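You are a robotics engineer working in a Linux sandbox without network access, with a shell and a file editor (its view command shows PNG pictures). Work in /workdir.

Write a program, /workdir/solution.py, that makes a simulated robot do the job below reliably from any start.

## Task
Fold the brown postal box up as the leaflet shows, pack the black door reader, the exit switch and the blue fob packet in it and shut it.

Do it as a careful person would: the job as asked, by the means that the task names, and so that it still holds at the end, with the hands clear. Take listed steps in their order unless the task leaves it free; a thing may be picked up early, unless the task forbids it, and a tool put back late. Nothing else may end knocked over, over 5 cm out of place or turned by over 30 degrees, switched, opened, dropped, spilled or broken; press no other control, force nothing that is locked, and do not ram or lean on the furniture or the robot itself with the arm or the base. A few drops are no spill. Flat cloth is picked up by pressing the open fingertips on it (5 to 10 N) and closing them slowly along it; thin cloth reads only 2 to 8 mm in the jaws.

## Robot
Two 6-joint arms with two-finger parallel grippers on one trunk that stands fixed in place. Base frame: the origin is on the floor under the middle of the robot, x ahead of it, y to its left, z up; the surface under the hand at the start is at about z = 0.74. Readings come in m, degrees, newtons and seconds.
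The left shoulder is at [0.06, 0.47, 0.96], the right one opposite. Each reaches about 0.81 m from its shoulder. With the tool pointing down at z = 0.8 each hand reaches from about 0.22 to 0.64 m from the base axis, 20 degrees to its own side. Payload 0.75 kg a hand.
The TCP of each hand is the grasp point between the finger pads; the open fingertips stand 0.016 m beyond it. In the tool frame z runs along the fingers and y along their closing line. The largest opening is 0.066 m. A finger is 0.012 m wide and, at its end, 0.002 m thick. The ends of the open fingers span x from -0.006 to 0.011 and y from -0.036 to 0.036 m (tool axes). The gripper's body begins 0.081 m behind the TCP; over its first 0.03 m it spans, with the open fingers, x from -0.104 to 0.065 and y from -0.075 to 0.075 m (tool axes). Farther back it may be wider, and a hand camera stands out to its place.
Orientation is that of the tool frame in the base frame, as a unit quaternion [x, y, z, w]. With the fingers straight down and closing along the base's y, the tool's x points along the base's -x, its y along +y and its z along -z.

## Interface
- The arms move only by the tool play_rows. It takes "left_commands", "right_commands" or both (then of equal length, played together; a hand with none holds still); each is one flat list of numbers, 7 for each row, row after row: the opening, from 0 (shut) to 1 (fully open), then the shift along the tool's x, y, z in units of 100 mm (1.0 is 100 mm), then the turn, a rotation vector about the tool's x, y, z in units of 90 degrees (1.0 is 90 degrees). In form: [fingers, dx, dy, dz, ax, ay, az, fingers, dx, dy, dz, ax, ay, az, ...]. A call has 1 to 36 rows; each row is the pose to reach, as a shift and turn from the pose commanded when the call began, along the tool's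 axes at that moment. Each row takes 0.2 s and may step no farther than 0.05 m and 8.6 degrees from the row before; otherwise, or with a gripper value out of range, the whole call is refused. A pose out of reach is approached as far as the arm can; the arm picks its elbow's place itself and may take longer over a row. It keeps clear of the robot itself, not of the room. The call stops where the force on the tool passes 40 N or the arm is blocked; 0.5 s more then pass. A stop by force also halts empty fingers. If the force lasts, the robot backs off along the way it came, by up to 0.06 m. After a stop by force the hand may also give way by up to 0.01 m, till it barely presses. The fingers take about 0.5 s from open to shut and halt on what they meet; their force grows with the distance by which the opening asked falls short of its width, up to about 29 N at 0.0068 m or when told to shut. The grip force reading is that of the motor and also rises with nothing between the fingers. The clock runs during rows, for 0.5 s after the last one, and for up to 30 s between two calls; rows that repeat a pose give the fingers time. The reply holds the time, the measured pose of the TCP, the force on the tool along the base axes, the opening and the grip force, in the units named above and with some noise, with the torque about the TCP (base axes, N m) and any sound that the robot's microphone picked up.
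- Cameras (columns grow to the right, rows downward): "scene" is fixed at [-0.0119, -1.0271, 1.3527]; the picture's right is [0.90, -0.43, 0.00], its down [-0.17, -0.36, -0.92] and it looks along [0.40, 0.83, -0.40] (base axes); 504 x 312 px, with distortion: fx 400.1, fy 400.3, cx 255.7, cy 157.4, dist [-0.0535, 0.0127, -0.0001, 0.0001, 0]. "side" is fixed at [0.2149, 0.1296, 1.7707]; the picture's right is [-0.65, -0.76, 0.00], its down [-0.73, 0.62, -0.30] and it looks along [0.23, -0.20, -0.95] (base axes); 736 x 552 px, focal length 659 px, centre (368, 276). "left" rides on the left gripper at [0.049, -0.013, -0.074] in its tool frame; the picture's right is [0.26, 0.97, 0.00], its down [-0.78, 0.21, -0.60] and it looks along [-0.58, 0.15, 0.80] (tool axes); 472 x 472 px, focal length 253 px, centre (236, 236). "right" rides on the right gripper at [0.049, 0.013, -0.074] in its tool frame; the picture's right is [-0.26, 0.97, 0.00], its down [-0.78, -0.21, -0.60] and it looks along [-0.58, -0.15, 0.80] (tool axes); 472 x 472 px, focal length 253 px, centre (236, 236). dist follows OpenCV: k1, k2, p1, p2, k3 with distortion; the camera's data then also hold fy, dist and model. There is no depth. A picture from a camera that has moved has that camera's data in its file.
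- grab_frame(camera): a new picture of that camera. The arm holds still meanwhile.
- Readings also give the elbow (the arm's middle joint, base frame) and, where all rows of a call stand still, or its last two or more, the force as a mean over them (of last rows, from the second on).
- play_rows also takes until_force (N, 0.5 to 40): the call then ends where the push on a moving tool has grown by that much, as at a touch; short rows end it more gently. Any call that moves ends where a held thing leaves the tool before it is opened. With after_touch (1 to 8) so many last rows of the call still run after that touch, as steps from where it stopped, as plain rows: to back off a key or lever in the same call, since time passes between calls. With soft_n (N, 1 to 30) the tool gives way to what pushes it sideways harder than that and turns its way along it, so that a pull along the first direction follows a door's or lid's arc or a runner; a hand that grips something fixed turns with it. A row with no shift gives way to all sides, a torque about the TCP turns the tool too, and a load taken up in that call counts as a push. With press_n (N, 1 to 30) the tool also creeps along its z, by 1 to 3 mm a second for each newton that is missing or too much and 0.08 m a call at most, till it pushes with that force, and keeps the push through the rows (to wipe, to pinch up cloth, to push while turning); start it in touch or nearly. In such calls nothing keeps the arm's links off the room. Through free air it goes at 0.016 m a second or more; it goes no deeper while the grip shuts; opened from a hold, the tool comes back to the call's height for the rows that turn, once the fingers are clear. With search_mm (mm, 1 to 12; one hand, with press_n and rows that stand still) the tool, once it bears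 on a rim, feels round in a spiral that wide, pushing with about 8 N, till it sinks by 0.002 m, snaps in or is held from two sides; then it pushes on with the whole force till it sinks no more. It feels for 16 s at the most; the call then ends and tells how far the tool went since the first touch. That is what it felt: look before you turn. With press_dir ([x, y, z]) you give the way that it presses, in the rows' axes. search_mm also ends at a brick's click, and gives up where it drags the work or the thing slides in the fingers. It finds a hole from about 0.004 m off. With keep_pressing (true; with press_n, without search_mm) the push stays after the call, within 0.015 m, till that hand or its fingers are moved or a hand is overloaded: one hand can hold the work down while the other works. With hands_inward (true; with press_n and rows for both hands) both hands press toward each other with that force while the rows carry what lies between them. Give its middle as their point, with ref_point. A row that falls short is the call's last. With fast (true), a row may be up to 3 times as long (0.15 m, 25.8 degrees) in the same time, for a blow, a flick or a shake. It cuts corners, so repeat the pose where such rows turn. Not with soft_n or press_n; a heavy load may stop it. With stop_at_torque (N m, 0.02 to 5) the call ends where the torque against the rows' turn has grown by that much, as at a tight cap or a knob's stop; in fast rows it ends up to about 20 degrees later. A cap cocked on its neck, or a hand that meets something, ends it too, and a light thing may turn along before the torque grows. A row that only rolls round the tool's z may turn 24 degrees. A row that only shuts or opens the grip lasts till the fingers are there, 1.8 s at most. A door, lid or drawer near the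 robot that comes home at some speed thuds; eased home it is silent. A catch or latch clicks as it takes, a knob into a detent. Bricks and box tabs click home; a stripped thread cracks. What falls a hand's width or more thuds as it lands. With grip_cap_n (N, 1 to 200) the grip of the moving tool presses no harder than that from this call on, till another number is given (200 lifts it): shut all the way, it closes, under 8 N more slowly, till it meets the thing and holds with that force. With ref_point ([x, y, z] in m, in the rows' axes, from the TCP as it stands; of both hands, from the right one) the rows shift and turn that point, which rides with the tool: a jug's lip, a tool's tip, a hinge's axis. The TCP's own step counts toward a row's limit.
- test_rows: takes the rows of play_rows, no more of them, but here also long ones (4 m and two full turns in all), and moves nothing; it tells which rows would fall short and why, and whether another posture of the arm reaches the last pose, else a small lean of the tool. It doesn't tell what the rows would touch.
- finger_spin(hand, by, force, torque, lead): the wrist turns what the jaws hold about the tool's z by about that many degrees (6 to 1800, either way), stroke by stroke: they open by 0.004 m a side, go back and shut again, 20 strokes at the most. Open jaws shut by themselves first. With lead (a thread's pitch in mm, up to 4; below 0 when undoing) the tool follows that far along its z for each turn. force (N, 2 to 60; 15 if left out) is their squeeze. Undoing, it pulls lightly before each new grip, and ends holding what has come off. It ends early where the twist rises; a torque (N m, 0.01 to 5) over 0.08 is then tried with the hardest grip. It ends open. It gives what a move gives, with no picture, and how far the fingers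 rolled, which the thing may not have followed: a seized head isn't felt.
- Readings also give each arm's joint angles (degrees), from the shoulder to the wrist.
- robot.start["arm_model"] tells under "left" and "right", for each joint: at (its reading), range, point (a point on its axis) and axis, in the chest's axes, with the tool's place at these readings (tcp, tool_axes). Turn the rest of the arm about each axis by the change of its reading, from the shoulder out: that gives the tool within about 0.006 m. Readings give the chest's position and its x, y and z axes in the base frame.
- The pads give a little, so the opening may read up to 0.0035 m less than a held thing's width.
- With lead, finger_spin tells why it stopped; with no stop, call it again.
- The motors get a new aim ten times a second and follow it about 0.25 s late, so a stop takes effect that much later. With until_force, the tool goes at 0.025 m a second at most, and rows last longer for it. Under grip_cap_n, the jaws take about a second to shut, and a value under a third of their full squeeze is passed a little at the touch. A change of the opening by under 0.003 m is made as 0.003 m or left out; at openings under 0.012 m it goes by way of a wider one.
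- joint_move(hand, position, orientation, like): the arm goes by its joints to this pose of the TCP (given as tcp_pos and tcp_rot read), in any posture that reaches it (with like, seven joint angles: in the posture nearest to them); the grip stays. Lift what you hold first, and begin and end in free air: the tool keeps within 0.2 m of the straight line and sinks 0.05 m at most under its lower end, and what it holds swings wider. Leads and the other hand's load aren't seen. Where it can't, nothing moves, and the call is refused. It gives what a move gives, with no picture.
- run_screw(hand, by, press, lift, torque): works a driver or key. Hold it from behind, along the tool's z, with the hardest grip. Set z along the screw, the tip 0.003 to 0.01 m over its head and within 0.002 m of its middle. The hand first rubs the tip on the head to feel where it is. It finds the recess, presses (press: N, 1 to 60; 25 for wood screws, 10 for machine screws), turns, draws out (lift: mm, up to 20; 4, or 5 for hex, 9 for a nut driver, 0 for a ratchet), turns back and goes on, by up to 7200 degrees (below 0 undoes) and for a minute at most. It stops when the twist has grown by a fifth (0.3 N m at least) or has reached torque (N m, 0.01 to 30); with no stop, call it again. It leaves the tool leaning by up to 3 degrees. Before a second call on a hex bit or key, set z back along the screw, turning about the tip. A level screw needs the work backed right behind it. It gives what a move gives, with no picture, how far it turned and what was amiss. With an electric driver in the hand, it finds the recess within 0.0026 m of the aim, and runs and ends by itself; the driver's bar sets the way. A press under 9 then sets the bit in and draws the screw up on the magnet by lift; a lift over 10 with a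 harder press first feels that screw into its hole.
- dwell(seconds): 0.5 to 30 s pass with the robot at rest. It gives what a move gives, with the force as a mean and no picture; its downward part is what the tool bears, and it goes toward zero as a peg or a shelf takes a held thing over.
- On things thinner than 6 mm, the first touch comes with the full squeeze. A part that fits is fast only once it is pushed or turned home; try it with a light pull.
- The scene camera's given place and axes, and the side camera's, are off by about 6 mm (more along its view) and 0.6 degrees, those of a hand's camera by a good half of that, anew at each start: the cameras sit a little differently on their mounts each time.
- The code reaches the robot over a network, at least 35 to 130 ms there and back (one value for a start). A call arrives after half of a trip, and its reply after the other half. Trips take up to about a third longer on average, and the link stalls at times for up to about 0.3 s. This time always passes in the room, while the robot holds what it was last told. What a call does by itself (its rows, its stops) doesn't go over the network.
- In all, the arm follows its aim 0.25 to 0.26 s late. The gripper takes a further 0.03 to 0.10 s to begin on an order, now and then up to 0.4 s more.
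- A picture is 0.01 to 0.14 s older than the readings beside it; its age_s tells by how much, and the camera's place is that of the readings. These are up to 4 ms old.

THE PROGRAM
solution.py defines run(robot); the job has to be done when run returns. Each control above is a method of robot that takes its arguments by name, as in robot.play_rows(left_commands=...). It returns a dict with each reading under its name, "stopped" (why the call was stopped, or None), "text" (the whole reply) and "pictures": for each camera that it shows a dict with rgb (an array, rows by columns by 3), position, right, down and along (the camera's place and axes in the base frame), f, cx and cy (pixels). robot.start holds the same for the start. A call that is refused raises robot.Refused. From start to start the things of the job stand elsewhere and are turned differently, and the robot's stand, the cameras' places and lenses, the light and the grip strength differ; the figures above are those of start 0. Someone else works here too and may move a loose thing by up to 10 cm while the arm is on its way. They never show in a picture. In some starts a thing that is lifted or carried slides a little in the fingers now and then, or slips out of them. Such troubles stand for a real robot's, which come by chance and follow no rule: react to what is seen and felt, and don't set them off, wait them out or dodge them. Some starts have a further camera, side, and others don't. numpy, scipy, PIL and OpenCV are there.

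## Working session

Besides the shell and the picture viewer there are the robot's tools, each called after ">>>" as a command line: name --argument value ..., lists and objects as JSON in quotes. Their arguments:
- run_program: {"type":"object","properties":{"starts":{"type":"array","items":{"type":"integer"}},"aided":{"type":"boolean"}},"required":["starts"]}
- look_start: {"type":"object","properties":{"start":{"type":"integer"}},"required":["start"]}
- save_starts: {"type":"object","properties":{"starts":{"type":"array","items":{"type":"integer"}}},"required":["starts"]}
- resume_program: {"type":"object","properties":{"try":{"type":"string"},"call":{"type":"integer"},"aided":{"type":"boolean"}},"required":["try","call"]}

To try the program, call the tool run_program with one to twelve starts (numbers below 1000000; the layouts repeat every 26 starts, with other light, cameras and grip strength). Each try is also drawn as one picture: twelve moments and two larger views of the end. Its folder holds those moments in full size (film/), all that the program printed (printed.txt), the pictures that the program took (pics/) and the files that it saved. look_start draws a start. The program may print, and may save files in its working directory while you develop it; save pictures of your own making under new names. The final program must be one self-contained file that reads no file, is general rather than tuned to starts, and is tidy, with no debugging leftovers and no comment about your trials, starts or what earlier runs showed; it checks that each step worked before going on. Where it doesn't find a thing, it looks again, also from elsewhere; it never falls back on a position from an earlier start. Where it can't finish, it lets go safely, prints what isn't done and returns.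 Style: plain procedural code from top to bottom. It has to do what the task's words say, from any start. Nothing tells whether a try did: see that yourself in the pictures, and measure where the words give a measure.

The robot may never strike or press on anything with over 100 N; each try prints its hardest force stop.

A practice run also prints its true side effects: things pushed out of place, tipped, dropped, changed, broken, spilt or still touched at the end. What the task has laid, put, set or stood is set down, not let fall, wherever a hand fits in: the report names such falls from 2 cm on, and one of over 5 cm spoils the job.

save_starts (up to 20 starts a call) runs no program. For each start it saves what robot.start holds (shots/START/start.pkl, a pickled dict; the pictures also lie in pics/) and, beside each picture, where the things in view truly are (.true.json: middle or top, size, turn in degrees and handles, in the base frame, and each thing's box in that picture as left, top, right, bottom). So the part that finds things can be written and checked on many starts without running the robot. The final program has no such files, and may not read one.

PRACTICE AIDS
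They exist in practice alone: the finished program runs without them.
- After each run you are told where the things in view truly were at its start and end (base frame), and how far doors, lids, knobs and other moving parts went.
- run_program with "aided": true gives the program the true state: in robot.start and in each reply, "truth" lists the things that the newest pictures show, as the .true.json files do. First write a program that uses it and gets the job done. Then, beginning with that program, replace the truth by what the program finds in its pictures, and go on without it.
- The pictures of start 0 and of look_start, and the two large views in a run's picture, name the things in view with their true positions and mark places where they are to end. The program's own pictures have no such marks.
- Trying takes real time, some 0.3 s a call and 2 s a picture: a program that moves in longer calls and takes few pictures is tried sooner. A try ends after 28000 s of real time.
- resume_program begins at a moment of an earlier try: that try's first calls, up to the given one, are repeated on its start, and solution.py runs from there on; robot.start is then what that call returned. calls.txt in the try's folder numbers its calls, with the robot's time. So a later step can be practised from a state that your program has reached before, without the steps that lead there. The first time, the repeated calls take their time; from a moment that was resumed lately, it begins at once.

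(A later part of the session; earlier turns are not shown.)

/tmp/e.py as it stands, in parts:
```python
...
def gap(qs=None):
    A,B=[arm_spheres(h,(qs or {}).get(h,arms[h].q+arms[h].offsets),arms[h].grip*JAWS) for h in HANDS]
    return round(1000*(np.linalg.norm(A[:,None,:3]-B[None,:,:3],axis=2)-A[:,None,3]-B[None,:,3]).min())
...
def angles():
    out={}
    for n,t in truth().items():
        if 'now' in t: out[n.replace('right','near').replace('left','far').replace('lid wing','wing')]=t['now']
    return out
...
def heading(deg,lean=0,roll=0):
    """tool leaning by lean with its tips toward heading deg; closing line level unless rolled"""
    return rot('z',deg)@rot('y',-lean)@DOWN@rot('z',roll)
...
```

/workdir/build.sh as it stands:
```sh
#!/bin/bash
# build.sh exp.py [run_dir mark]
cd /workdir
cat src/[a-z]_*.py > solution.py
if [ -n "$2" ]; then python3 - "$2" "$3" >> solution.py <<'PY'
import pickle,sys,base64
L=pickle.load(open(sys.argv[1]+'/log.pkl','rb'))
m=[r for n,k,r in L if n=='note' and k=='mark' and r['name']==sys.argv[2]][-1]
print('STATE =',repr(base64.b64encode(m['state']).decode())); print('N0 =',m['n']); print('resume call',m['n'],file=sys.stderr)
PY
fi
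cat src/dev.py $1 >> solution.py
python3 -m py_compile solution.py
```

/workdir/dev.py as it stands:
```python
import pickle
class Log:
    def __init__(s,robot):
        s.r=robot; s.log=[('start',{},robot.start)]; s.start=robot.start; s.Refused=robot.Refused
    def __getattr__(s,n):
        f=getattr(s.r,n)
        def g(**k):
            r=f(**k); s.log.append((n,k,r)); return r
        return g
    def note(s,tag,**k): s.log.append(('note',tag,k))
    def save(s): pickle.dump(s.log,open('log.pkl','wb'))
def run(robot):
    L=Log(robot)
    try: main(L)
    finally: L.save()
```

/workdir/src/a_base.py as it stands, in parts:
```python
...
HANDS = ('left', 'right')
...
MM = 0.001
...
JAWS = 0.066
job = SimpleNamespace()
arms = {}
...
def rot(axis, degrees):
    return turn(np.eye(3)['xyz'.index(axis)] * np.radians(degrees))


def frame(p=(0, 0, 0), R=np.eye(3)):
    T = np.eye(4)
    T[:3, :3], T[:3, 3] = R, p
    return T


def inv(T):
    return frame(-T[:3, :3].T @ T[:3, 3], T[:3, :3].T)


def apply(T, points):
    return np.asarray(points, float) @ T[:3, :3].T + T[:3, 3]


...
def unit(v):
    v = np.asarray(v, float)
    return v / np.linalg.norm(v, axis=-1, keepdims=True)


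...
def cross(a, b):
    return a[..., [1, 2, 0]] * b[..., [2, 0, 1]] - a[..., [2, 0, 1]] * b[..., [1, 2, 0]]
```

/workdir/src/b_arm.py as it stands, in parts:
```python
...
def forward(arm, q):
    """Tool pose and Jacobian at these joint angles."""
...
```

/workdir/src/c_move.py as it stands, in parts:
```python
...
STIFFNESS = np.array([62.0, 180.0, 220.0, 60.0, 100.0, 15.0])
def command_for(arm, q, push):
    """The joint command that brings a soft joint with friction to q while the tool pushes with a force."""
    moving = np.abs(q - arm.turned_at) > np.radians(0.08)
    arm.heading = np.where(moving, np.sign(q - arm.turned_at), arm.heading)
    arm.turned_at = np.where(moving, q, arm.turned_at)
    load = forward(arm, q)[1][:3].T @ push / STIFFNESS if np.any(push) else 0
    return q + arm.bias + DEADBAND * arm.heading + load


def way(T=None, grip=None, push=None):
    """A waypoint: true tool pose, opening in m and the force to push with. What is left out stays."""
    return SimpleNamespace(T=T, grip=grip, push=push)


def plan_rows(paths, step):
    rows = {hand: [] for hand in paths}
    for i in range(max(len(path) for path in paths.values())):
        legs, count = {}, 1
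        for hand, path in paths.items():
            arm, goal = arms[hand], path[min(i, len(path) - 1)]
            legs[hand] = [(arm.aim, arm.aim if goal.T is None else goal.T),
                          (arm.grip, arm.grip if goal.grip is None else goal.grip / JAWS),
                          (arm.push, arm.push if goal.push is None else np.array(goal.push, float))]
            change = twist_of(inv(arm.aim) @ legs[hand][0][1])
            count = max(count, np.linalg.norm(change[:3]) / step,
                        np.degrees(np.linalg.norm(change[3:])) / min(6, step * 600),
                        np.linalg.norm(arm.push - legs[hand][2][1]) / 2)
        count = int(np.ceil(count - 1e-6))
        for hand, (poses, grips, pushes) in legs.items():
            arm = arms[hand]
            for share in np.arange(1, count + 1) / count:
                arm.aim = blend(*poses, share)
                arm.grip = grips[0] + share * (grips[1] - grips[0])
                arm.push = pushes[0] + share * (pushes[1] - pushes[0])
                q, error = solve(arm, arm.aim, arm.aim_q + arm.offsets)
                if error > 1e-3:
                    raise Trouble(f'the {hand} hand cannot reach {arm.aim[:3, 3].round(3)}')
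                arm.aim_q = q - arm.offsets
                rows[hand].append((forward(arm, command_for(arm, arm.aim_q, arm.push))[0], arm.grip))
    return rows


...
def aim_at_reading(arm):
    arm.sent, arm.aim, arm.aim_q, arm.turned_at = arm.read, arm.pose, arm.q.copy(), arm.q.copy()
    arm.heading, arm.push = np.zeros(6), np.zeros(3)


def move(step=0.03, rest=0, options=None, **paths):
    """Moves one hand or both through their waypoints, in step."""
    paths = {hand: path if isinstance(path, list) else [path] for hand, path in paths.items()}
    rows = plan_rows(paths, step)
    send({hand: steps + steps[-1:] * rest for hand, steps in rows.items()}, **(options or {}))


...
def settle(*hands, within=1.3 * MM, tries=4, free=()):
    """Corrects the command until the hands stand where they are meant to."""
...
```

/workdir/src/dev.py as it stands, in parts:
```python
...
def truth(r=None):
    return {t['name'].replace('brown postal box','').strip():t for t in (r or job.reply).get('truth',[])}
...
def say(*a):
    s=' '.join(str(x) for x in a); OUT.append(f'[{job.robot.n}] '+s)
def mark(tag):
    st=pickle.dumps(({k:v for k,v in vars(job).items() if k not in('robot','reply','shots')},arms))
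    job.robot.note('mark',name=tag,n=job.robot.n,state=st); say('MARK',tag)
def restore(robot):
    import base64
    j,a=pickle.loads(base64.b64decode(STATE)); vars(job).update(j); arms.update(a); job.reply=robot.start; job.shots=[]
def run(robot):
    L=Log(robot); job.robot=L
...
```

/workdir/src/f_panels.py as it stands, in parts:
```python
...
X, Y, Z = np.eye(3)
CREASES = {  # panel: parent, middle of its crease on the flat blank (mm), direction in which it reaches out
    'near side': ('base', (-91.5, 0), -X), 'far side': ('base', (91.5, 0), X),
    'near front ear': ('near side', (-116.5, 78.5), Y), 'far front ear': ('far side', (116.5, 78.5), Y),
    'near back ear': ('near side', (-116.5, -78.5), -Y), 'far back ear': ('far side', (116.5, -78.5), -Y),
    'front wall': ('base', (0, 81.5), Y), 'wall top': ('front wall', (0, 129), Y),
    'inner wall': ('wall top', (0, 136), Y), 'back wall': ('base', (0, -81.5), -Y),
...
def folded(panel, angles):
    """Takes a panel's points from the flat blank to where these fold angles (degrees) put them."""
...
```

View /workdir/start0/pics/000_side.png

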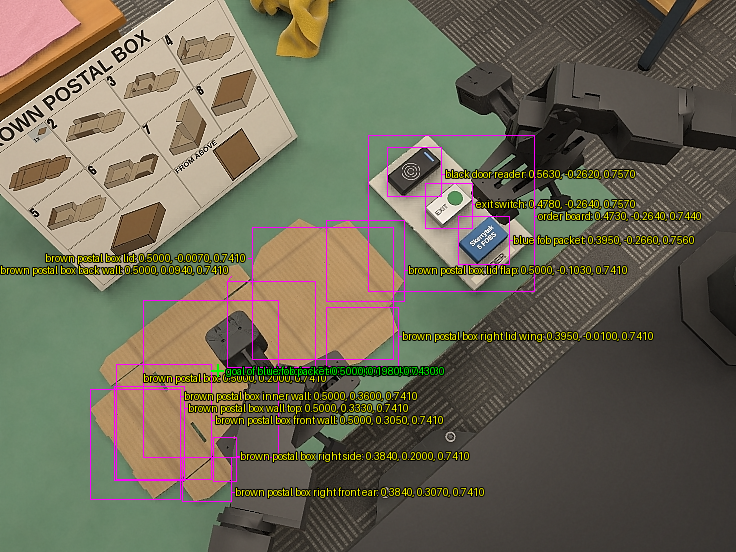

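View /workdir/start0/pics/000_scene.png

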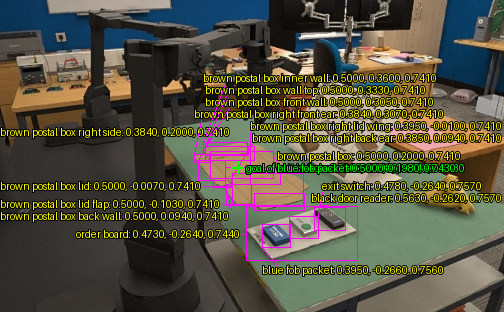

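```bash
cd /workdir; cat start0/pics/000_side.json; ls shots/22 shots/22/pics; cat shots/22/pics/*side*.true.json | head -c 7000; cat e6.py; cat runs/008_start22/out.txt
```

```text
{"position": [0.2149, 0.1296, 1.7707], "right": [-0.6478, -0.7618, 0.0], "down": [-0.7257, 0.6171, -0.3043], "along": [0.2318, -0.1971, -0.9526], "f": 659.4, "cx": 368.0, "cy": 276.0, "age_s": 0.026}shots/22:
pics
start.pkl

shots/22/pics:
000_left.json
000_left.png
000_left.true.json
000_right.json
000_right.png
000_right.true.json
000_scene.json
000_scene.png
000_scene.true.json
000_side.json
000_side.png
000_side.true.json
{"time_s": 0.0, "things": [{"name": "brown postal box", "centre": [0.45, 0.15, 0.741], "size": [0.183, 0.163, 0.003], "yaw": -180.0, "tilt": 0, "foot_top_z": [0.74, 0.743], "box": [203, 300, 315, 430]}, {"name": "black door reader", "centre": [0.512, -0.274, 0.757], "size": [0.09, 0.044, 0.018], "yaw": -86.0, "tilt": 0, "foot_top_z": [0.748, 0.766], "box": [364, 167, 398, 198]}, {"name": "brown postal box inside", "top": [0.45, 0.148, 0.743], "size": [0.156, 0.126], "yaw": -180.0}, {"name": "exit switch", "centre": [0.427, -0.279, 0.757], "size": [0.07, 0.044, 0.018], "yaw": -86.0, "tilt": 0, "foot_top_z": [0.748, 0.766], "box": [403, 177, 440, 216]}, {"name": "blue fob packet", "centre": [0.344, -0.284, 0.756], "size": [0.07, 0.045, 0.017], "yaw": -86.0, "tilt": 0, "foot_top_z": [0.748, 0.765], "box": [439, 196, 478, 237]}, {"name": "brown postal box lid flap", "centre": [0.45, -0.153, 0.741], "handles": [[0.45, -0.165, 0.741]], "moves": "turns", "axis": [-1.0, 0.0, 0.0], "pivot": [0.45, -0.133, 0.741], "now": 0.0, "shut_open": [90.0, 0.0], "box": [333, 213, 410, 270]}, {"name": "order board", "centre": [0.422, -0.279, 0.744], "size": [0.14, 0.26, 0.008], "yaw": -86.0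, "tilt": 0, "foot_top_z": [0.74, 0.748], "box": [348, 145, 499, 260]}, {"name": "brown postal box right back ear", "centre": [0.335, 0.044, 0.741], "handles": [[0.339, 0.024, 0.741]], "moves": "turns", "axis": [-1.0, 0.0, 0.0], "pivot": [0.334, 0.071, 0.741], "now": 0.0, "shut_open": [90.0, 0.0], "box": [354, 335, 375, 372]}, {"name": "brown postal box right side", "centre": [0.334, 0.15, 0.741], "moves": "turns", "axis": [0.0, 1.0, 0.0], "pivot": [0.359, 0.15, 0.741], "now": 0.0, "shut_open": [90.0, 0.0], "box": [285, 368, 362, 444]}, {"name": "brown postal box back wall", "centre": [0.45, 0.044, 0.741], "moves": "turns", "axis": [-1.0, 0.0, 0.0], "pivot": [0.45, 0.068, 0.741], "now": -0.0, "shut_open": [90.0, 0.0], "box": [263, 281, 358, 341]}, {"name": "brown postal box lid", "centre": [0.45, -0.057, 0.741], "moves": "turns", "axis": [-1.0, 0.0, 0.0], "pivot": [0.45, 0.02, 0.741], "now": 0.0, "shut_open": [90.0, 0.0], "box": [281, 223, 405, 305]}, {"name": "brown postal box right lid wing", "centre": [0.345, -0.06, 0.741], "handles": [[0.331, -0.071, 0.741]], "moves": "turns", "axis": [0.0, 1.0, 0.0], "pivot": [0.363, -0.057, 0.741], "now": 0.0, "shut_open": [90.0, 0.0], "box": [373, 275, 416, 333]}, {"name": "brown postal box right front ear", "centre": [0.334, 0.257, 0.741], "handles": [[0.339, 0.28, 0.741]], "moves": "turns", "axis": [1.0, 0.0, 0.0], "pivot": [0.334, 0.228, 0.741], "now": -0.0, "shut_open": [90.0, 0.0], "box": [264, 430, 306, 470]}, {"name": "brown postal box left lid wing", "centre": [0.555, -0.06, 0.741], "handles": [[0.569, -0.071, 0.741]], "moves": "turns", "axis": [0.0, -1.0, 0.0], "pivot": [0.537, -0.057, 0.741], "now": 0.0, "shut_open": [90.0, 0.0], "box": [278, 221, 328, 279]}, {"name": "brown postal box front wall", "centre": [0.45, 0.255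, 0.741], "moves": "turns", "axis": [1.0, 0.0, 0.0], "pivot": [0.45, 0.231, 0.741], "now": -0.0, "shut_open": [90.0, 0.0], "box": [184, 369, 284, 454]}, {"name": "brown postal box left back ear", "centre": [0.565, 0.044, 0.741], "handles": [[0.556, 0.024, 0.741]], "moves": "turns", "axis": [-1.0, 0.0, 0.0], "pivot": [0.566, 0.071, 0.741], "now": 0.0, "shut_open": [90.0, 0.0], "box": [242, 269, 279, 300]}]}def main(robot):
    h='left'; a=arms[h]; N=('right side','right front ear')
    pin('right',(0,-70),lean('right',[0,-70,0],28,55),10); st('pin','right')
    R0=rot('z',-90)@DOWN
    def R(th): return rot('y',th-90)@R0
    Y=30
    def P(x,z): return tip_at([x,Y,z],R(60),-1,JAWS)
    move(left=[way(P(-146,60),JAWS),way(P(-146,6))]); settle(h); st(f'above',h,*N)
    move(left=way(P(-146,1.3)),step=0.004); st('down',h,*N)
    move(left=[way(P(-139,1.3)),way(push=[4,0,0])],step=0.004); st('in',h,*N)
    for x,z in ((-139,5),(-137,9),(-133,12)):
        move(left=way(P(x,z)),step=0.004); st('up',h,*N)
    look(h)
    def G(th,r,off,w):
        u=np.array([-np.cos(np.radians(th)),0,np.sin(np.radians(th))]); n=np.array([u[2],0,-u[0]])
        return tip_at(np.array([-91.5,Y,1.5])+u*r+n*off,R(th),0,w)
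    move(left=way(P(-120,12),push=[0,0,0]),step=0.004); st('under',h,*N)
    move(left=way(P(-105,19)),step=0.004); st('under',h,*N)
    move(left=[way(G(60,22,8,0),0.02),way(G(60,22,0,0),0)],step=0.004); st('pinch',h,*N)
    cur=60
    for th in (60,90,110,130):
        if th!=cur:
            move(left=[way(G(t,22,0,0)) for t in np.linspace(cur,th,8)[1:]],step=0.004)
        settle(h,tries=2); st(f'at {th}',h,*N)
        move(left=way(G(th,22,0,0),JAWS),rest=2); st('open',h,*N)
        move(left=way(G(th,60,0,0))); st('off',h,*N)
        job.reply=robot.dwell(seconds=5); st('dwell',h,*N)
        cur=truth()['right side']['now']
        if cur<45:
            move(left=[way(P(-150,60)),way(P(-150,8)),way(P(-120,12)),way(P(-105,19))],step=0.01); cur=60
        else: 
            move(left=[way(G(cur,65,0,0)),way(G(cur,22,0,0))],step=0.01)
        move(left=[way(G(cur,22,0,0),0)],rest=2); st('pinch',h,*N)
[30] pin [[1.4, -67.7, 5.7], [1.4, -67.7, 5.7]] w 0.0 F [-2.7 -3.4 14. ] g 24.3 {} ([0.45, 0.15, 0.741], -180.0, 0) 
[33] above 15 [[0.7, 127.8, 25.4], [1.1, 191.5, 8.1]] w 66.0 F [ 0.2  0.5 -0.9] g 0.1 {'inner wall': -0.0, 'wall top': -0.0, 'front wall': 0.0} ([0.45, 0.15, 0.741], -180.0, 0) 
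[34] down [[2.2, 128.7, 17.4], [2.3, 192.4, 0.5]] w 66.0 F [-1.2  0.3  0.9] g 0.1 {'inner wall': -0.0, 'wall top': -0.0, 'front wall': 0.0} ([0.45, 0.15, 0.741], -180.0, 0) 
[35] in 186 [[2.1, 129.0, 16.8], [2.3, 192.8, 0.1]] w 66.0 F [-5.   2.9  5.5] g 0.0 {'inner wall': -0.0, 'wall top': -0.0, 'front wall': 0.0} ([0.45, 0.15, 0.741], -180.0, 0) 
[36] in 182 [[2.4, 127.1, 16.4], [2.3, 191.0, -0.1]] w 66.0 F [-3.   3.9  4.6] g 0.1 {'inner wall': -0.0, 'wall top': -0.0, 'front wall': -0.0} ([0.45, 0.15, 0.741], -180.0, 0) 
[37] in 178 [[2.9, 123.6, 16.6], [2.7, 187.5, 0.1]] w 66.0 F [-4.2  5.1  6.1] g 0.1 {'inner wall': -0.0, 'wall top': -0.0, 'front wall': -0.0} ([0.45, 0.15, 0.741], -180.0, 0) 
[38] in 174 [[3.4, 120.7, 16.8], [3.2, 184.6, 0.3]] w 66.0 F [-3.6  3.   4.4] g 0.1 {'inner wall': -0.0, 'wall top': -0.0, 'front wall': -0.0} ([0.45, 0.15, 0.741], -180.0, 0) 
[39] in 170 [[3.9, 118.7, 16.6], [3.3, 182.6, 0.2]] w 66.0 F [-4.2  7.   6.1] g 0.1 {'inner wall': -0.0, 'wall top': -0.0, 'front wall': -0.0} ([0.45, 0.15, 0.741], -180.0, 0) 
[40] in 165 [[4.5, 118.6, 16.4], [3.4, 182.5, 0.2]] w 66.0 F [-5.4  9.   9.5] g 0.3 {'inner wall': -0.0, 'wall top': -0.0, 'front wall': -0.0} ([0.45, 0.15, 0.741], 180.0, 0) 
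[41] in 160 [[5.1, 118.3, 15.6], [3.7, 182.4, -0.2]] w 66.0 F [-7.9 10.1  9.5] g 0.4 {'inner wall': -0.0, 'wall top': -0.0, 'front wall': -0.0} ([0.45, 0.15, 0.741], 180.0, 0) 
[43] up [[5.4, 117.4, 20.8], [4.2, 181.5, 5.1]] w 66.0 F [-1.  10.5 -1.2] g 0.5 {'inner wall': 0.4, 'wall top': 0.8, 'front wall': 2.5} ([0.45, 0.149, 0.741], 180.0, 0) 
[44] out [[1.5, 131.3, 27.4], [1.5, 195.1, 10.3]] w 66.0 F [ 3.2 -1.1 -1.6] g 0.1 {'inner wall': 1.3, 'wall top': 1.3, 'front wall': 0.5} ([0.451, 0.149, 0.741], 180.0, 0) 
[50] above 30 [[0.5, 135.0, 41.6], [0.6, 192.3, 8.8]] w 66.0 F [ 1.   0.6 -2. ] g 0.1 {'inner wall': 1.3, 'wall top': 1.3, 'front wall': 0.5} ([0.451, 0.149, 0.741], 180.0, 0) 
[51] down [[-0.9, 135.8, 33.4], [-1.3, 193.2, 0.8]] w 66.0 F [-1.9  0.1  4.6] g 0.0 {'inner wall': 1.3, 'wall top': 1.3, 'front wall': 0.5} ([0.451, 0.149, 0.741], 180.0, 0) 
[52] in 186 [[0.9, 133.1, 33.2], [0.6, 190.7, 0.9]] w 66.0 F [-1.8  1.5  1.4] g 0.0 {'inner wall': 1.3, 'wall top': 1.3, 'front wall': 0.5} ([0.451, 0.149, 0.741], 180.0, 0) 
[53] in 182 [[0.1, 126.9, 33.1], [0.3, 184.5, 0.9]] w 66.0 F [-4.1  2.6  2.7] g 0.1 {'inner wall': 1.3, 'wall top': 1.3, 'front wall': 0.5} ([0.451, 0.149, 0.741], 180.0, 0) 
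[54] in 178 [[0.9, 123.1, 33.0], [1.1, 180.7, 0.8]] w 66.0 F [-2.6  1.8  2.3] g 0.1 {'inner wall': 1.3, 'wall top': 1.3, 'front wall': 0.5} ([0.451, 0.149, 0.741], 180.0, 0) 
[55] in 174 [[1.5, 123.1, 32.9], [1.3, 180.7, 0.7]] w 66.0 F [-4.6  4.8  4.9] g 0.0 {'inner wall': 1.3, 'wall top': 1.3, 'front wall': 0.5} ([0.451, 0.149, 0.741], 180.0, 0) 
[56] in 170 [[2.3, 123.1, 33.1], [1.7, 180.7, 1.0]] w 66.0 F [-5.4  6.3  5.8] g 0.0 {'inner wall': 1.3, 'wall top': 1.3, 'front wall': 0.5} ([0.451, 0.149, 0.741], 180.0, 0) 
[57] in 165 [[4.0, 122.7, 32.6], [2.6, 180.4, 0.6]] w 66.0 F [-7.5  8.3  5.2] g 0.5 {'inner wall': 1.3, 'wall top': 1.3, 'front wall': 0.8} ([0.451, 0.149, 0.741], 180.0, 0) 
[58] in 160 [[5.5, 122.0, 32.6], [3.8, 179.8, 0.7]] w 66.0 F [-7.9 11.1  9.1] g 0.1 {'inner wall': 1.3, 'wall top': 1.3, 'front wall': 1.1} ([0.451, 0.149, 0.741], 179.0, 0) 
[60] up [[8.3, 118.2, 42.3], [7.1, 175.9, 10.2]] w 66.0 F [-0.1  6.6 -0.8] g 0.6 {'inner wall': 3.7, 'wall top': 4.3, 'front wall': 6.0} ([0.452, 0.148, 0.741], 179.0, 0) 
[61] out [[2.3, 136.2, 44.8], [1.9, 193.4, 11.9]] w 66.0 F [ 2.7  0.  -2.1] g 0.0 {'inner wall': 1.1, 'wall top': 1.0, 'front wall': 0.3} ([0.452, 0.148, 0.741], 179.0, 0) 
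[67] above 45 [[-0.3, 143.3, 54.4], [-0.2, 190.0, 7.7]] w 66.0 F [ 2.2 -0.4 -1.5] g 0.2 {'inner wall': 1.1, 'wall top': 1.0, 'front wall': 0.3} ([0.452, 0.149, 0.741], 179.0, 0) 
[68] down [[0.0, 144.7, 47.7], [0.2, 191.5, 1.6]] w 65.6 F [-4.6  0.9  6.5] g 0.1 {'inner wall': 1.1, 'wall top': 1.0, 'front wall': 0.3} ([0.452, 0.149, 0.741], 179.0, 0) 
[69] in 186 [[0.4, 144.7, 47.7], [0.5, 191.4, 1.6]] w 65.6 F [-6.7  7.3 11.2] g 0.0 {'inner wall': 1.1, 'wall top': 1.0, 'front wall': 0.3} ([0.452, 0.149, 0.741], 179.0, 0) 
[70] in 182 [[1.4, 144.2, 47.2], [1.2, 190.6, 1.3]] w 65.3 F [-7.6  8.  13.6] g 0.0 {'inner wall': 1.1, 'wall top': 1.0, 'front wall': 0.3} ([0.452, 0.149, 0.741], 179.0, 0) 
[71] in 178 [[2.8, 143.8, 47.3], [2.2, 190.3, 1.4]] w 65.3 F [-7.2 11.8 16.2] g 0.0 {'inner wall': 1.1, 'wall top': 1.0, 'front wall': 0.3} ([0.452, 0.149, 0.741], 179.0, 0) 
[72] in 174 [[3.6, 143.0, 47.0], [2.7, 189.5, 1.1]] w 65.3 F [-8.9 10.7 15.5] g 0.0 {'inner wall': 1.1, 'wall top': 1.0, 'front wall': 0.3} ([0.452, 0.149, 0.741], 179.0, 0) 
[73] in 170 [[5.0, 142.2, 47.1], [3.9, 188.7, 1.3]] w 65.3 F [-8.8 11.9 16.5] g 0.1 {'inner wall': 1.1, 'wall top': 1.0, 'front wall': 0.3} ([0.452, 0.149, 0.741], 179.0, 0) 
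[74] in 165 [[7.9, 136.0, 47.5], [6.6, 182.9, 1.4]] w 65.8 F [-5.8 11.7 14.8] g 0.1 {'inner wall': 1.1, 'wall top': 1.0, 'front wall': 0.3} ([0.452, 0.149, 0.741], 179.0, 0) 
[75] in 160 [[8.3, 127.7, 47.5], [7.8, 174.7, 1.4]] w 65.8 F [-3.4  8.8  9.6] g 0.0 {'inner wall': 1.1, 'wall top': 1.4, 'front wall': 3.4} ([0.452, 0.149, 0.741], 179.0, 0) 
[77] up [[2.0, 114.2, 56.1], [2.4, 161.2, 9.8]] w 66.0 F [ 3.3  2.3 -3.2] g 0.0 {'inner wall': 3.3, 'wall top': 3.9, 'front wall': 7.8} ([0.452, 0.149, 0.743], 179.0, 1) 
[78] out [[0.8, 144.7, 57.2], [0.6, 191.4, 10.5]] w 66.0 F [ 1.1  0.  -1.6] g 0.1 {'inner wall': 1.2, 'wall top': 1.1, 'front wall': 0.5} ([0.452, 0.149, 0.741], 179.0, 0) 
```

```bash
cd /workdir; cat > e12.py <<'EOF'
def vertex_at(p,R,c): return job.box@frame(np.array(p)*MM-R@(np.array(c)*MM),R)
def main(robot):
    N=('near side','far side'); W=0.066
    S={'left':1,'right':-1}
    R={'left':rot('y',8)@heading(-90,25),'right':rot('y',-8)@heading(90,28)}
    def P(h,th,r,z=0.0,follow=0.3):
        s=S[h]; F=folded('far side' if s>0 else 'near side',{'far side':th,'near side':th})
        return vertex_at(apply(F,np.array([s*r,0,z])*MM)/MM,rot('y',-0*s*th*follow)@rot('y',s*th*follow)@R[h],(8,33,17))
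    def both(f): return {h:f(h) for h in HANDS}
    def rep(tag):
        for h in HANDS: say(tag,h,(apply(inv(job.box)@arms[h].pose,np.array([8,33,17])*MM)/MM),arms[h].force)
        A=angles(); b=truth().get(''); say('   ',[A.get(n) for n in N],b and (b['centre'],b['yaw'],b['tilt']),job.reply['stopped'] or '')
    move(**both(lambda h:[way(P(h,0,146,60),W),way(P(h,0,146,5))])); settle(*HANDS); rep('above'); say(gap())
    move(step=0.004,**both(lambda h:[way(P(h,0,145,0)),way(push=[0,0,-2])])); rep('down')
    move(step=0.004,**both(lambda h:[way(P(h,0,139.5,0)),way(push=[-S[h]*6,0,-2])])); rep('in')
    move(step=0.004,**both(lambda h:[way(push=[-S[h]*15,0,-2])])); rep('squeeze')
    for t in (4,10,18,26,34,42):
        c,s=np.cos(np.radians(t)),np.sin(np.radians(t)); ft=min(3.8,t*0.22)
        move(step=0.004,**both(lambda h:[way(P(h,t,139.5),push=[-S[h]*(14*c+ft*s),0,-14*s+ft*c])])); rep(f'up {t}')
    move(step=0.004,**both(lambda h:[way(P(h,25,139.5),push=[-S[h]*5,0,-2]),way(P(h,22,150),push=[0,0,0])])); rep('off')
    job.reply=robot.dwell(seconds=10); rep('dwell')
    mark('sides')
EOF
cat cal.py clear.py e12.py > /tmp/e.py; ./build.sh /tmp/e.py runs/007_start22 cal
```

```text
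resume call 26
```

>>> resume_program --try "runs/007_start22" --call 26 --aided true

```text
start 22: the program ran to its end; ended at 62 s after 12 calls; force stops 0; side effects: kitbox right side is still touched; kitbox left side is still touched; picture: runs/018_start22/film.png
truly, at the start (base frame, m): brown postal box middle [0.45, 0.15, 0.741], turned -180.0 degrees; black door reader middle [0.512, -0.274, 0.757], turned -86.0 degrees; brown postal box inside top [0.45, 0.148, 0.743], turned -180.0 degrees; exit switch middle [0.427, -0.279, 0.757], turned -86.0 degrees; blue fob packet middle [0.344, -0.284, 0.756], turned -86.0 degrees; brown postal box lid flap middle [0.45, -0.153, 0.741], turned to 0.0 degrees (shut 90.0, open 0.0); order board middle [0.422, -0.279, 0.744], turned -86.0 degrees; brown postal box right back ear middle [0.335, 0.044, 0.741], turned to 0.0 degrees (shut 90.0, open 0.0); brown postal box right side middle [0.334, 0.15, 0.741], turned to 0.0 degrees (shut 90.0, open 0.0); brown postal box back wall middle [0.45, 0.044, 0.741], turned to -0.0 degrees (shut 90.0, open 0.0); brown postal box lid middle [0.45, -0.057, 0.741], turned to 0.0 degrees (shut 90.0, open 0.0); brown postal box right lid wing middle [0.345, -0.06, 0.741], turned to 0.0 degrees (shut 90.0, open 0.0); brown postal box right front ear middle [0.334, 0.257, 0.741], turned to -0.0 degrees (shut 90.0, open 0.0); brown postal box left lid wing middle [0.555, -0.06, 0.741], turned to 0.0 degrees (shut 90.0, open 0.0); brown postal box front wall middle [0.45, 0.255, 0.741], turned to -0.0 degrees (shut 90.0, open 0.0); brown postal box left back ear middle [0.565, 0.044, 0.741], turned to 0.0 degrees (shut 90.0, open 0.0)
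truly, at the end (base frame, m): brown postal box middle [0.454, 0.146, 0.757], turned -177.0 degrees; black door reader middle [0.512, -0.274, 0.757], turned -86.0 degrees; brown postal box inside top [0.454, 0.145, 0.758], turned -177.0 degrees; exit switch middle [0.427, -0.279, 0.757], turned -86.0 degrees; blue fob packet middle [0.344, -0.284, 0.756], turned -86.0 degrees; brown postal box right side middle [0.339, 0.141, 0.748], turned to -0.0 degrees (shut 90.0, open 0.0); brown postal box left side middle [0.569, 0.152, 0.766], turned to -0.0 degrees (shut 90.0, open 0.0); brown postal box right back ear middle [0.344, 0.036, 0.748], turned to 0.0 degrees (shut 90.0, open 0.0); brown postal box left front ear middle [0.564, 0.259, 0.766], turned to 0.0 degrees (shut 90.0, open 0.0); brown postal box left back ear middle [0.574, 0.047, 0.765], turned to 0.0 degrees (shut 90.0, open 0.0); brown postal box right front ear middle [0.334, 0.248, 0.749], turned to 0.0 degrees (shut 90.0, open 0.0); brown postal box back wall middle [0.459, 0.041, 0.756], turned to -1.1 degrees (shut 90.0, open 0.0); brown postal box front wall middle [0.449, 0.252, 0.758], turned to 0.0 degrees (shut 90.0, open 0.0); brown postal box wall top middle [0.448, 0.279, 0.758], turned to -0.0 degrees (shut 90.0, open 0.0); brown postal box inner wall middle [0.446, 0.306, 0.758], turned to -0.0 degrees (shut 90.0, open 0.0); brown postal box right lid wing middle [0.36, -0.068, 0.745], turned to 0.0 degrees (shut 90.0, open 0.0)
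truly, parts that move: brown postal box lid flap turns from 90 (shut) to 0 (open) degrees: 0 at the start, 0 to 0 on the way, 0 at the end; brown postal box right back ear turns from 90 (shut) to 0 (open) degrees: 0 at the start, 0 to 0 on the way, 0 at the end; brown postal box right side turns from 90 (shut) to 0 (open) degrees: 0 at the start, 0 to 0 on the way, -0 at the end; brown postal box back wall turns from 90 (shut) to 0 (open) degrees: -0 at the start, -1.2 to -0 on the way, -1.1 at the end; brown postal box lid turns from 90 (shut) to 0 (open) degrees: 0 at the start, 0 to 0 on the way, 0 at the end; brown postal box right lid wing turns from 90 (shut) to 0 (open) degrees: 0 at the start, 0 to 0 on the way, 0 at the end; brown postal box right front ear turns from 90 (shut) to 0 (open) degrees: -0 at the start, -0 to -0 on the way, 0 at the end; brown postal box left lid wing turns from 90 (shut) to 0 (open) degrees: 0 at the start, 0 to 0 on the way, 0 at the end
EXC
```

```bash
cd /workdir; cat $(ls -d runs/* | tail -1)/out.txt
```

```text
[31] above left [144.8  -1.4   4.8] [ 3.8 -2.3 -2.3]
[31] above right [-142.1   -2.9    2. ] [ 1.1  1.5 -2.3]
[31]     [0.0, 0.0] ([0.45, 0.15, 0.741], -180.0, 0) 
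[31] 98
[32] down left [144.6  -0.3   0.6] [-5.1  3.2  2.7]
[32] down right [-138.7   -1.4    1.6] [-1.8 -1.2  0.5]
[32]     [-0.0, 0.0] ([0.45, 0.15, 0.742], 180.0, 0) 
[33] in left [140.1  -0.1   0.4] [ 6.2  0.6 -1.3]
[33] in right [-136.9   -1.2    0.9] [-9.8 -2.8  1.7]
[33]     [-0.0, -0.0] ([0.452, 0.149, 0.742], 180.0, 0) 
[34] squeeze left [140.4  -1.1   0.4] [ 4.  -1.7 -0.6]
[34] squeeze right [-137.5   -1.6    1.1] [-3.1 -4.1 -0.6]
[34]     [-0.0, -0.0] ([0.451, 0.149, 0.742], 180.0, 0) stopped in row 5 (right hand): the arm was blocked (hand on something outside); the commanded pose is now the measured one
[35] up 4 left [141.5  -1.3  11.6] [9.9 2.6 1.5]
[35] up 4 right [-134.8   -1.3    4.1] [-12.1   5.3  -1.9]
[35]     [-0.0, -0.0] ([0.453, 0.148, 0.749], 180.0, 2) 
[36] up 10 left [144.   -0.6  18.4] [13.   2.   1.3]
[36] up 10 right [-132.3   -6.5    3.4] [-12.1   6.6  -3.8]
[36]     [-0.0, -0.0] ([0.456, 0.146, 0.752], -179.0, 3) 
[37] up 18 left [143.9   0.4  24.9] [12.7  2.5  0.9]
[37] up 18 right [-132.2   -7.7    7.7] [-14.7   6.1  -3.8]
[37]     [-0.0, -0.0] ([0.456, 0.146, 0.757], -179.0, 4) 
[38] up 26 left [142.1   4.4  26.5] [15.7  1.6  0.7]
[38] up 26 right [-133.3  -10.6    5.9] [-14.2   5.9  -3.5]
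[38]     [-0.0, -0.0] ([0.454, 0.147, 0.757], -177.0, 4) 
[38] Traceback (most recent call last):
  File "solution.py", line 517, in run
    main(L)
    ~~~~^^^
  File "solution.py", line 608, in main
    move(step=0.004,**both(lambda h:[way(P(h,t,139.5),push=[-S[h]*(14*c+ft*s),0,-14*s+ft*c])])); rep(f'up {t}')
    ~~~~^^^^^^^^^^^^^^^^^^^^^^^^^^^^^^^^^^^^^^^^^^^^^^^^^^^^^^^^^^^^^^^^^^^^^^^^^^^^^^^^^^^^^^^
  File "solution.py", line 216, in move
    rows = plan_rows(paths, step)
  File "solution.py", line 171, in plan_rows
    raise Trouble(f'the {hand} hand cannot reach {arm.aim[:3, 3].round(3)}')
<run_path>.Trouble: the left hand cannot reach [0.6 0.1 0.8]
```

```bash
cd /workdir
python3 - <<'EOF'
s=open('/workdir/src/c_move.py').read()
s=s.replace("load = forward(arm, q)[1][:3].T @ push / STIFFNESS","load = forward(arm, q)[1].T @ push / STIFFNESS")
s=s.replace("""    return SimpleNamespace(T=T, grip=grip, push=push)""","""    return SimpleNamespace(T=T, grip=grip, push=None if push is None else np.r_[push, 0, 0, 0][:6])""")
s=s.replace("arm.heading, arm.push = np.zeros(6), np.zeros(3)","arm.heading, arm.push = np.zeros(6), np.zeros(6)")
s=s.replace("np.linalg.norm(arm.push - legs[hand][2][1]) / 2)","np.linalg.norm(arm.push - legs[hand][2][1]) / 3)")
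open('/workdir/src/c_move.py','w').write(s)
s=open('/workdir/src/dev.py').read()
s=s.replace("job.reply=robot.start; job.shots=[]","job.reply=robot.start; job.shots=[]\n    for x in arms.values(): x.push=np.r_[x.push,0,0,0][:6]")
open('/workdir/src/dev.py','w').write(s)
EOF
cat > span.py <<'EOF'
def span_pose(I,O,lean,flip=1):
    """inner and outer fingertip (box mm) -> tool pose, width. tool y = flip*(O-I)"""
    I,O=np.array(I,float),np.array(O,float); y=flip*unit(O-I); z=unit(-Z-y*(-Z@y)); R=np.c_[cross(y,z),y,z]
    R=R@rot('y',-lean); c=np.array([7 if lean>-6 else -2,0,16.9])
    return job.box@frame(((I+O)/2-R@c)*MM,R), np.linalg.norm(O-I)*MM
def wrench(T,*pairs):
    w=np.zeros(6)
    for p,f in pairs:
        f=job.box[:3,:3]@np.array(f,float); w+=np.r_[f,cross(apply(job.box,np.array(p,float)*MM)-T[:3,3],f)]
    return w
def rp(tag,h,*N):
    a=arms[h]; A=angles(); b=truth().get('')
    say(tag,(apply(inv(job.box)@a.pose,np.array([[7,s*a.width*500,16.9] for s in(-1,1)])*MM)/MM).round(1).tolist(),'w',round(a.width*1000,1),'F',a.force,'g',job.reply[h+'_grasp_force'],[A.get(n) for n in N],b and (b['centre'],b['yaw'],b['tilt']),job.reply['stopped'] or '',*[l for l in job.reply['text'].split('\n') if 'sound' in l or 'hear' in l])
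def prise(h,panel,edge,lean,flip,tops=(4,10,18,26,34,42),press=22,cap=12,N=None):
    N=N or (panel,); out=CREASES[panel][2]; E=np.array([*edge,0.0]); I=E-out*62.5+Z*3
    def O(t): return apply(folded(panel,{panel:t}),E*MM)/MM
    T,w=span_pose(I,E+out*3.5-Z*0.7,lean,flip)
    move(**{h:[way(frame([0,0,0.05])@T,JAWS),way(frame([0,0,0.005])@T)]}); settle(h,within=1*MM); rp('above',h,*N)
    move(step=0.004,**{h:[way(T),way(push=wrench(T,(I,[0,0,-press]),(E,[0,0,-2])))]}); rp('down',h,*N)
    T,w=span_pose(I,E-Z*0.7,lean,flip)
    move(step=0.004,options=dict(grip_cap_n=cap),rest=5,**{h:way(T,0)}); rp('squeeze',h,*N)
    for t in tops:
        T,w=span_pose(I,O(t),lean,flip); ft=min(2.5,t*0.2)
        move(step=0.005,**{h:way(T,push=wrench(T,(I,[0,0,-press]),(O(t),[0,0,ft])))}); rp(f'up {t}',h,*N)
    move(step=0.005,**{h:way(grip=JAWS)},rest=2); rp('open',h,*N)
    move(**{h:[way(push=[0,0,0]),way(frame([0,0,0.04])@T)]}); rp('off',h,*N)
EOF
cat > e13.py <<'EOF'
def main(robot):
    prise('left','far side',(139.5,0),20,1)
    job.reply=robot.dwell(seconds=10); rp('dwell','left','far side')
    mark('far')
EOF
cat > go.sh <<'EOF'
#!/bin/bash
# go.sh exp.py run mark
cat cal.py clear.py span.py $1 > /tmp/e.py; ./build.sh /tmp/e.py $2 $3
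EOF
chmod +x go.sh; ./go.sh e13.py runs/007_start22 cal
```

```text
resume call 26
```

>>> resume_program --try "runs/007_start22" --call 26 --aided true

```text
start 22: the program ran to its end; ended at 80 s after 16 calls; force stops 0; side effects: none; picture: runs/019_start22/film.png
truly, at the start (base frame, m): brown postal box middle [0.45, 0.15, 0.741], turned -180.0 degrees; black door reader middle [0.512, -0.274, 0.757], turned -86.0 degrees; brown postal box inside top [0.45, 0.148, 0.743], turned -180.0 degrees; exit switch middle [0.427, -0.279, 0.757], turned -86.0 degrees; blue fob packet middle [0.344, -0.284, 0.756], turned -86.0 degrees; brown postal box lid flap middle [0.45, -0.153, 0.741], turned to 0.0 degrees (shut 90.0, open 0.0); order board middle [0.422, -0.279, 0.744], turned -86.0 degrees; brown postal box right back ear middle [0.335, 0.044, 0.741], turned to 0.0 degrees (shut 90.0, open 0.0); brown postal box right side middle [0.334, 0.15, 0.741], turned to 0.0 degrees (shut 90.0, open 0.0); brown postal box back wall middle [0.45, 0.044, 0.741], turned to -0.0 degrees (shut 90.0, open 0.0); brown postal box lid middle [0.45, -0.057, 0.741], turned to 0.0 degrees (shut 90.0, open 0.0); brown postal box right lid wing middle [0.345, -0.06, 0.741], turned to 0.0 degrees (shut 90.0, open 0.0); brown postal box right front ear middle [0.334, 0.257, 0.741], turned to -0.0 degrees (shut 90.0, open 0.0); brown postal box left lid wing middle [0.555, -0.06, 0.741], turned to 0.0 degrees (shut 90.0, open 0.0); brown postal box front wall middle [0.45, 0.255, 0.741], turned to -0.0 degrees (shut 90.0, open 0.0); brown postal box left back ear middle [0.565, 0.044, 0.741], turned to 0.0 degrees (shut 90.0, open 0.0)
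truly, at the end (base frame, m): brown postal box middle [0.446, 0.147, 0.742], turned -180.0 degrees; black door reader middle [0.512, -0.274, 0.757], turned -86.0 degrees; brown postal box inside top [0.446, 0.145, 0.743], turned -180.0 degrees; exit switch middle [0.427, -0.279, 0.757], turned -86.0 degrees; blue fob packet middle [0.344, -0.284, 0.756], turned -86.0 degrees; brown postal box left side middle [0.561, 0.148, 0.743], turned to 2.5 degrees (shut 90.0, open 0.0); brown postal box left back ear middle [0.562, 0.043, 0.743], turned to 0.0 degrees (shut 90.0, open 0.0); brown postal box left front ear middle [0.56, 0.255, 0.743], turned to 0.0 degrees (shut 90.0, open 0.0); brown postal box back wall middle [0.446, 0.041, 0.742], turned to 0.0 degrees (shut 90.0, open 0.0); brown postal box front wall middle [0.445, 0.253, 0.742], turned to 0.1 degrees (shut 90.0, open 0.0); brown postal box wall top middle [0.445, 0.28, 0.742], turned to -0.0 degrees (shut 90.0, open 0.0); brown postal box inner wall middle [0.445, 0.307, 0.742], turned to -0.0 degrees (shut 90.0, open 0.0); brown postal box right side middle [0.33, 0.146, 0.742], turned to 0.1 degrees (shut 90.0, open 0.0); brown postal box left lid wing middle [0.552, -0.061, 0.742], turned to 0.0 degrees (shut 90.0, open 0.0); box leaflet middle [0.766, 0.062, 0.873], turned -92.0 degrees; brown postal box lid middle [0.447, -0.059, 0.741], turned to -0.0 degrees (shut 90.0, open 0.0)
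truly, parts that move: brown postal box lid flap turns from 90 (shut) to 0 (open) degrees: 0 at the start, 0 to 0 on the way, 0 at the end; brown postal box right back ear turns from 90 (shut) to 0 (open) degrees: 0 at the start, 0 to 0.2 on the way, 0.2 at the end; brown postal box right side turns from 90 (shut) to 0 (open) degrees: 0 at the start, 0 to 0.1 on the way, 0.1 at the end; brown postal box back wall turns from 90 (shut) to 0 (open) degrees: -0 at the start, -0 to 0.1 on the way, 0 at the end; brown postal box lid turns from 90 (shut) to 0 (open) degrees: 0 at the start, -0.1 to 0 on the way, -0 at the end; brown postal box right lid wing turns from 90 (shut) to 0 (open) degrees: 0 at the start, 0 to 0 on the way, 0 at the end; brown postal box right front ear turns from 90 (shut) to 0 (open) degrees: -0 at the start, -0 to -0 on the way, 0 at the end; brown postal box left lid wing turns from 90 (shut) to 0 (open) degrees: 0 at the start, 0 to 0 on the way, 0 at the end
```

```bash
cd /workdir; cat $(ls -d runs/* | tail -1)/out.txt
```

```text
[31] above [[75.4, 2.1, 6.5], [141.3, 2.1, 2.3]] w 66.0 F [ 3.5 -1.6 -1.4] g 0.0 [-0.0] ([0.452, 0.149, 0.742], 180.0, 0) 
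[32] down [[78.4, 3.3, 3.6], [143.3, 2.8, 0.5]] w 64.9 F [-6.7  4.8 30.9] g 0.0 [-0.0] ([0.452, 0.149, 0.742], 180.0, 0) 
[33] squeeze [[80.8, 3.0, 3.2], [142.4, 2.6, 0.6]] w 61.6 F [ 1.2 -0.1 22.9] g 10.0 [-0.0] ([0.454, 0.149, 0.741], 180.0, 0) 
[34] up 4 [[80.9, 3.0, 2.8], [142.5, 2.8, 3.9]] w 61.6 F [ 6.  -2.2 19.5] g 9.3 [4.3] ([0.454, 0.149, 0.741], 180.0, 0) 
[35] up 10 [[80.6, 3.2, 3.1], [141.5, 3.0, 9.3]] w 61.2 F [ 7.9 -1.9 15.6] g 9.8 [10.7] ([0.454, 0.149, 0.741], 180.0, 0) 
[36] up 18 [[80.3, 3.8, 3.3], [138.7, 3.9, 15.4]] w 59.6 F [ 7.6 -2.2 15.8] g 9.9 [17.1] ([0.452, 0.149, 0.741], 180.0, 0) 
[37] up 26 [[82.7, 3.6, 3.2], [113.1, 2.9, 12.2]] w 31.7 F [-3.5  3.9 19.5] g 0.1 [2.5] ([0.454, 0.149, 0.741], 180.0, 0) 
[38] up 34 [[90.8, 1.8, 3.4], [90.8, 1.8, 3.4]] w 0.0 F [-1.1  2.5 12.9] g 21.8 [2.5] ([0.462, 0.148, 0.741], 179.0, 0) 
[39] up 42 [[91.0, 2.0, 3.4], [91.0, 2.0, 3.4]] w 0.0 F [ 4.2 -3.4  8.5] g 21.6 [2.5] ([0.462, 0.148, 0.741], 179.0, 0) 
[40] open [[74.8, 3.6, 3.9], [130.0, 3.8, 36.1]] w 64.0 F [ 5.8 -0.2 16.4] g 0.1 [2.5] ([0.447, 0.148, 0.741], -180.0, 0) 
[41] off [[69.2, -1.5, 42.8], [126.4, -1.8, 75.8]] w 66.0 F [ 2.8 -1.2 -1.7] g 0.0 [2.5] ([0.446, 0.147, 0.742], -180.0, 0) 
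[42] dwell [[69.2, -1.5, 42.8], [126.4, -1.8, 75.8]] w 66.0 F [ 2.8 -1.2 -1.7] g 0.1 [2.5] ([0.446, 0.147, 0.742], -180.0, 0) 
[42] MARK far
```

```bash
cd /workdir; python3 - <<'EOF'
s=open('span.py').read()
s=s.replace("press=22,cap=12,N=None","press=22,cap=12,side=0,N=None")
s=s.replace("way(frame([0,0,0.005])@T)]}); settle(h,within=1*MM)","way(frame([0,0,0.009])@T)]}); settle(h,within=1*MM)")
s=s.replace("**{h:way(T,0)}); rp('squeeze'","**{h:way(T,0,push=wrench(T,(I,[0,0,-press]),(E,-out*side-Z*2)))}); rp('squeeze'")
s=s.replace("(O(t),[0,0,ft])","(O(t),Z*ft-out*side)")
open('span.py','w').write(s)
EOF
cat > e13.py <<'EOF'
def main(robot):
    prise('left','far side',(139.5,0),20,1,tops=(10,18,24,30,36,42),press=25,cap=18,side=3)
    job.reply=robot.dwell(seconds=10); rp('dwell','left','far side')
    prise('left','near side',(-139.5,0),10,-1,tops=(10,18,24,30,36,42),press=25,cap=24,side=3)
    job.reply=robot.dwell(seconds=10); rp('dwell','left','near side','far side')
    mark('far')
EOF
./go.sh e13.py runs/007_start22 cal
```

```text
resume call 26
```

>>> resume_program --try "runs/007_start22" --call 26 --aided true

```text
start 22: the program ran to its end; ended at 108 s after 30 calls; force stops 2, the hardest at 48 N; side effects: none; picture: runs/020_start22/film.png
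truly, at the start (base frame, m): brown postal box middle [0.45, 0.15, 0.741], turned -180.0 degrees; black door reader middle [0.512, -0.274, 0.757], turned -86.0 degrees; brown postal box inside top [0.45, 0.148, 0.743], turned -180.0 degrees; exit switch middle [0.427, -0.279, 0.757], turned -86.0 degrees; blue fob packet middle [0.344, -0.284, 0.756], turned -86.0 degrees; brown postal box lid flap middle [0.45, -0.153, 0.741], turned to 0.0 degrees (shut 90.0, open 0.0); order board middle [0.422, -0.279, 0.744], turned -86.0 degrees; brown postal box right back ear middle [0.335, 0.044, 0.741], turned to 0.0 degrees (shut 90.0, open 0.0); brown postal box right side middle [0.334, 0.15, 0.741], turned to 0.0 degrees (shut 90.0, open 0.0); brown postal box back wall middle [0.45, 0.044, 0.741], turned to -0.0 degrees (shut 90.0, open 0.0); brown postal box lid middle [0.45, -0.057, 0.741], turned to 0.0 degrees (shut 90.0, open 0.0); brown postal box right lid wing middle [0.345, -0.06, 0.741], turned to 0.0 degrees (shut 90.0, open 0.0); brown postal box right front ear middle [0.334, 0.257, 0.741], turned to -0.0 degrees (shut 90.0, open 0.0); brown postal box left lid wing middle [0.555, -0.06, 0.741], turned to 0.0 degrees (shut 90.0, open 0.0); brown postal box front wall middle [0.45, 0.255, 0.741], turned to -0.0 degrees (shut 90.0, open 0.0); brown postal box left back ear middle [0.565, 0.044, 0.741], turned to 0.0 degrees (shut 90.0, open 0.0)
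truly, at the end (base frame, m): brown postal box middle [0.459, 0.147, 0.742], turned 180.0 degrees; black door reader middle [0.512, -0.274, 0.757], turned -86.0 degrees; brown postal box inside top [0.459, 0.146, 0.743], turned 180.0 degrees; exit switch middle [0.427, -0.279, 0.757], turned -86.0 degrees; blue fob packet middle [0.344, -0.284, 0.756], turned -86.0 degrees; brown postal box right side middle [0.343, 0.148, 0.742], turned to 0.0 degrees (shut 90.0, open 0.0); brown postal box right front ear middle [0.344, 0.255, 0.742], turned to 0.6 degrees (shut 90.0, open 0.0); brown postal box right back ear middle [0.343, 0.043, 0.742], turned to 0.6 degrees (shut 90.0, open 0.0); brown postal box front wall middle [0.459, 0.253, 0.742], turned to 0.2 degrees (shut 90.0, open 0.0); brown postal box back wall middle [0.458, 0.042, 0.742], turned to -0.0 degrees (shut 90.0, open 0.0); brown postal box wall top middle [0.46, 0.28, 0.742], turned to 0.0 degrees (shut 90.0, open 0.0); brown postal box inner wall middle [0.46, 0.307, 0.742], turned to 0.0 degrees (shut 90.0, open 0.0); brown postal box right lid wing middle [0.352, -0.062, 0.742], turned to 0.0 degrees (shut 90.0, open 0.0); brown postal box left side middle [0.575, 0.147, 0.743], turned to 3.6 degrees (shut 90.0, open 0.0); order board middle [0.422, -0.279, 0.744], turned -86.0 degrees; brown postal box lid middle [0.458, -0.059, 0.741], turned to 0.0 degrees (shut 90.0, open 0.0)
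truly, parts that move: brown postal box lid flap turns from 90 (shut) to 0 (open) degrees: 0 at the start, 0 to 0 on the way, 0 at the end; brown postal box right back ear turns from 90 (shut) to 0 (open) degrees: 0 at the start, 0 to 0.6 on the way, 0.6 at the end; brown postal box right side turns from 90 (shut) to 0 (open) degrees: 0 at the start, -0.1 to 0 on the way, 0 at the end; brown postal box back wall turns from 90 (shut) to 0 (open) degrees: -0 at the start, -0 to -0 on the way, -0 at the end; brown postal box lid turns from 90 (shut) to 0 (open) degrees: 0 at the start, -0.1 to 0 on the way, 0 at the end; brown postal box right lid wing turns from 90 (shut) to 0 (open) degrees: 0 at the start, 0 to 0 on the way, 0 at the end; brown postal box right front ear turns from 90 (shut) to 0 (open) degrees: -0 at the start, -0 to 0.6 on the way, 0.6 at the end; brown postal box left lid wing turns from 90 (shut) to 0 (open) degrees: 0 at the start, 0 to 0 on the way, 0 at the end
```

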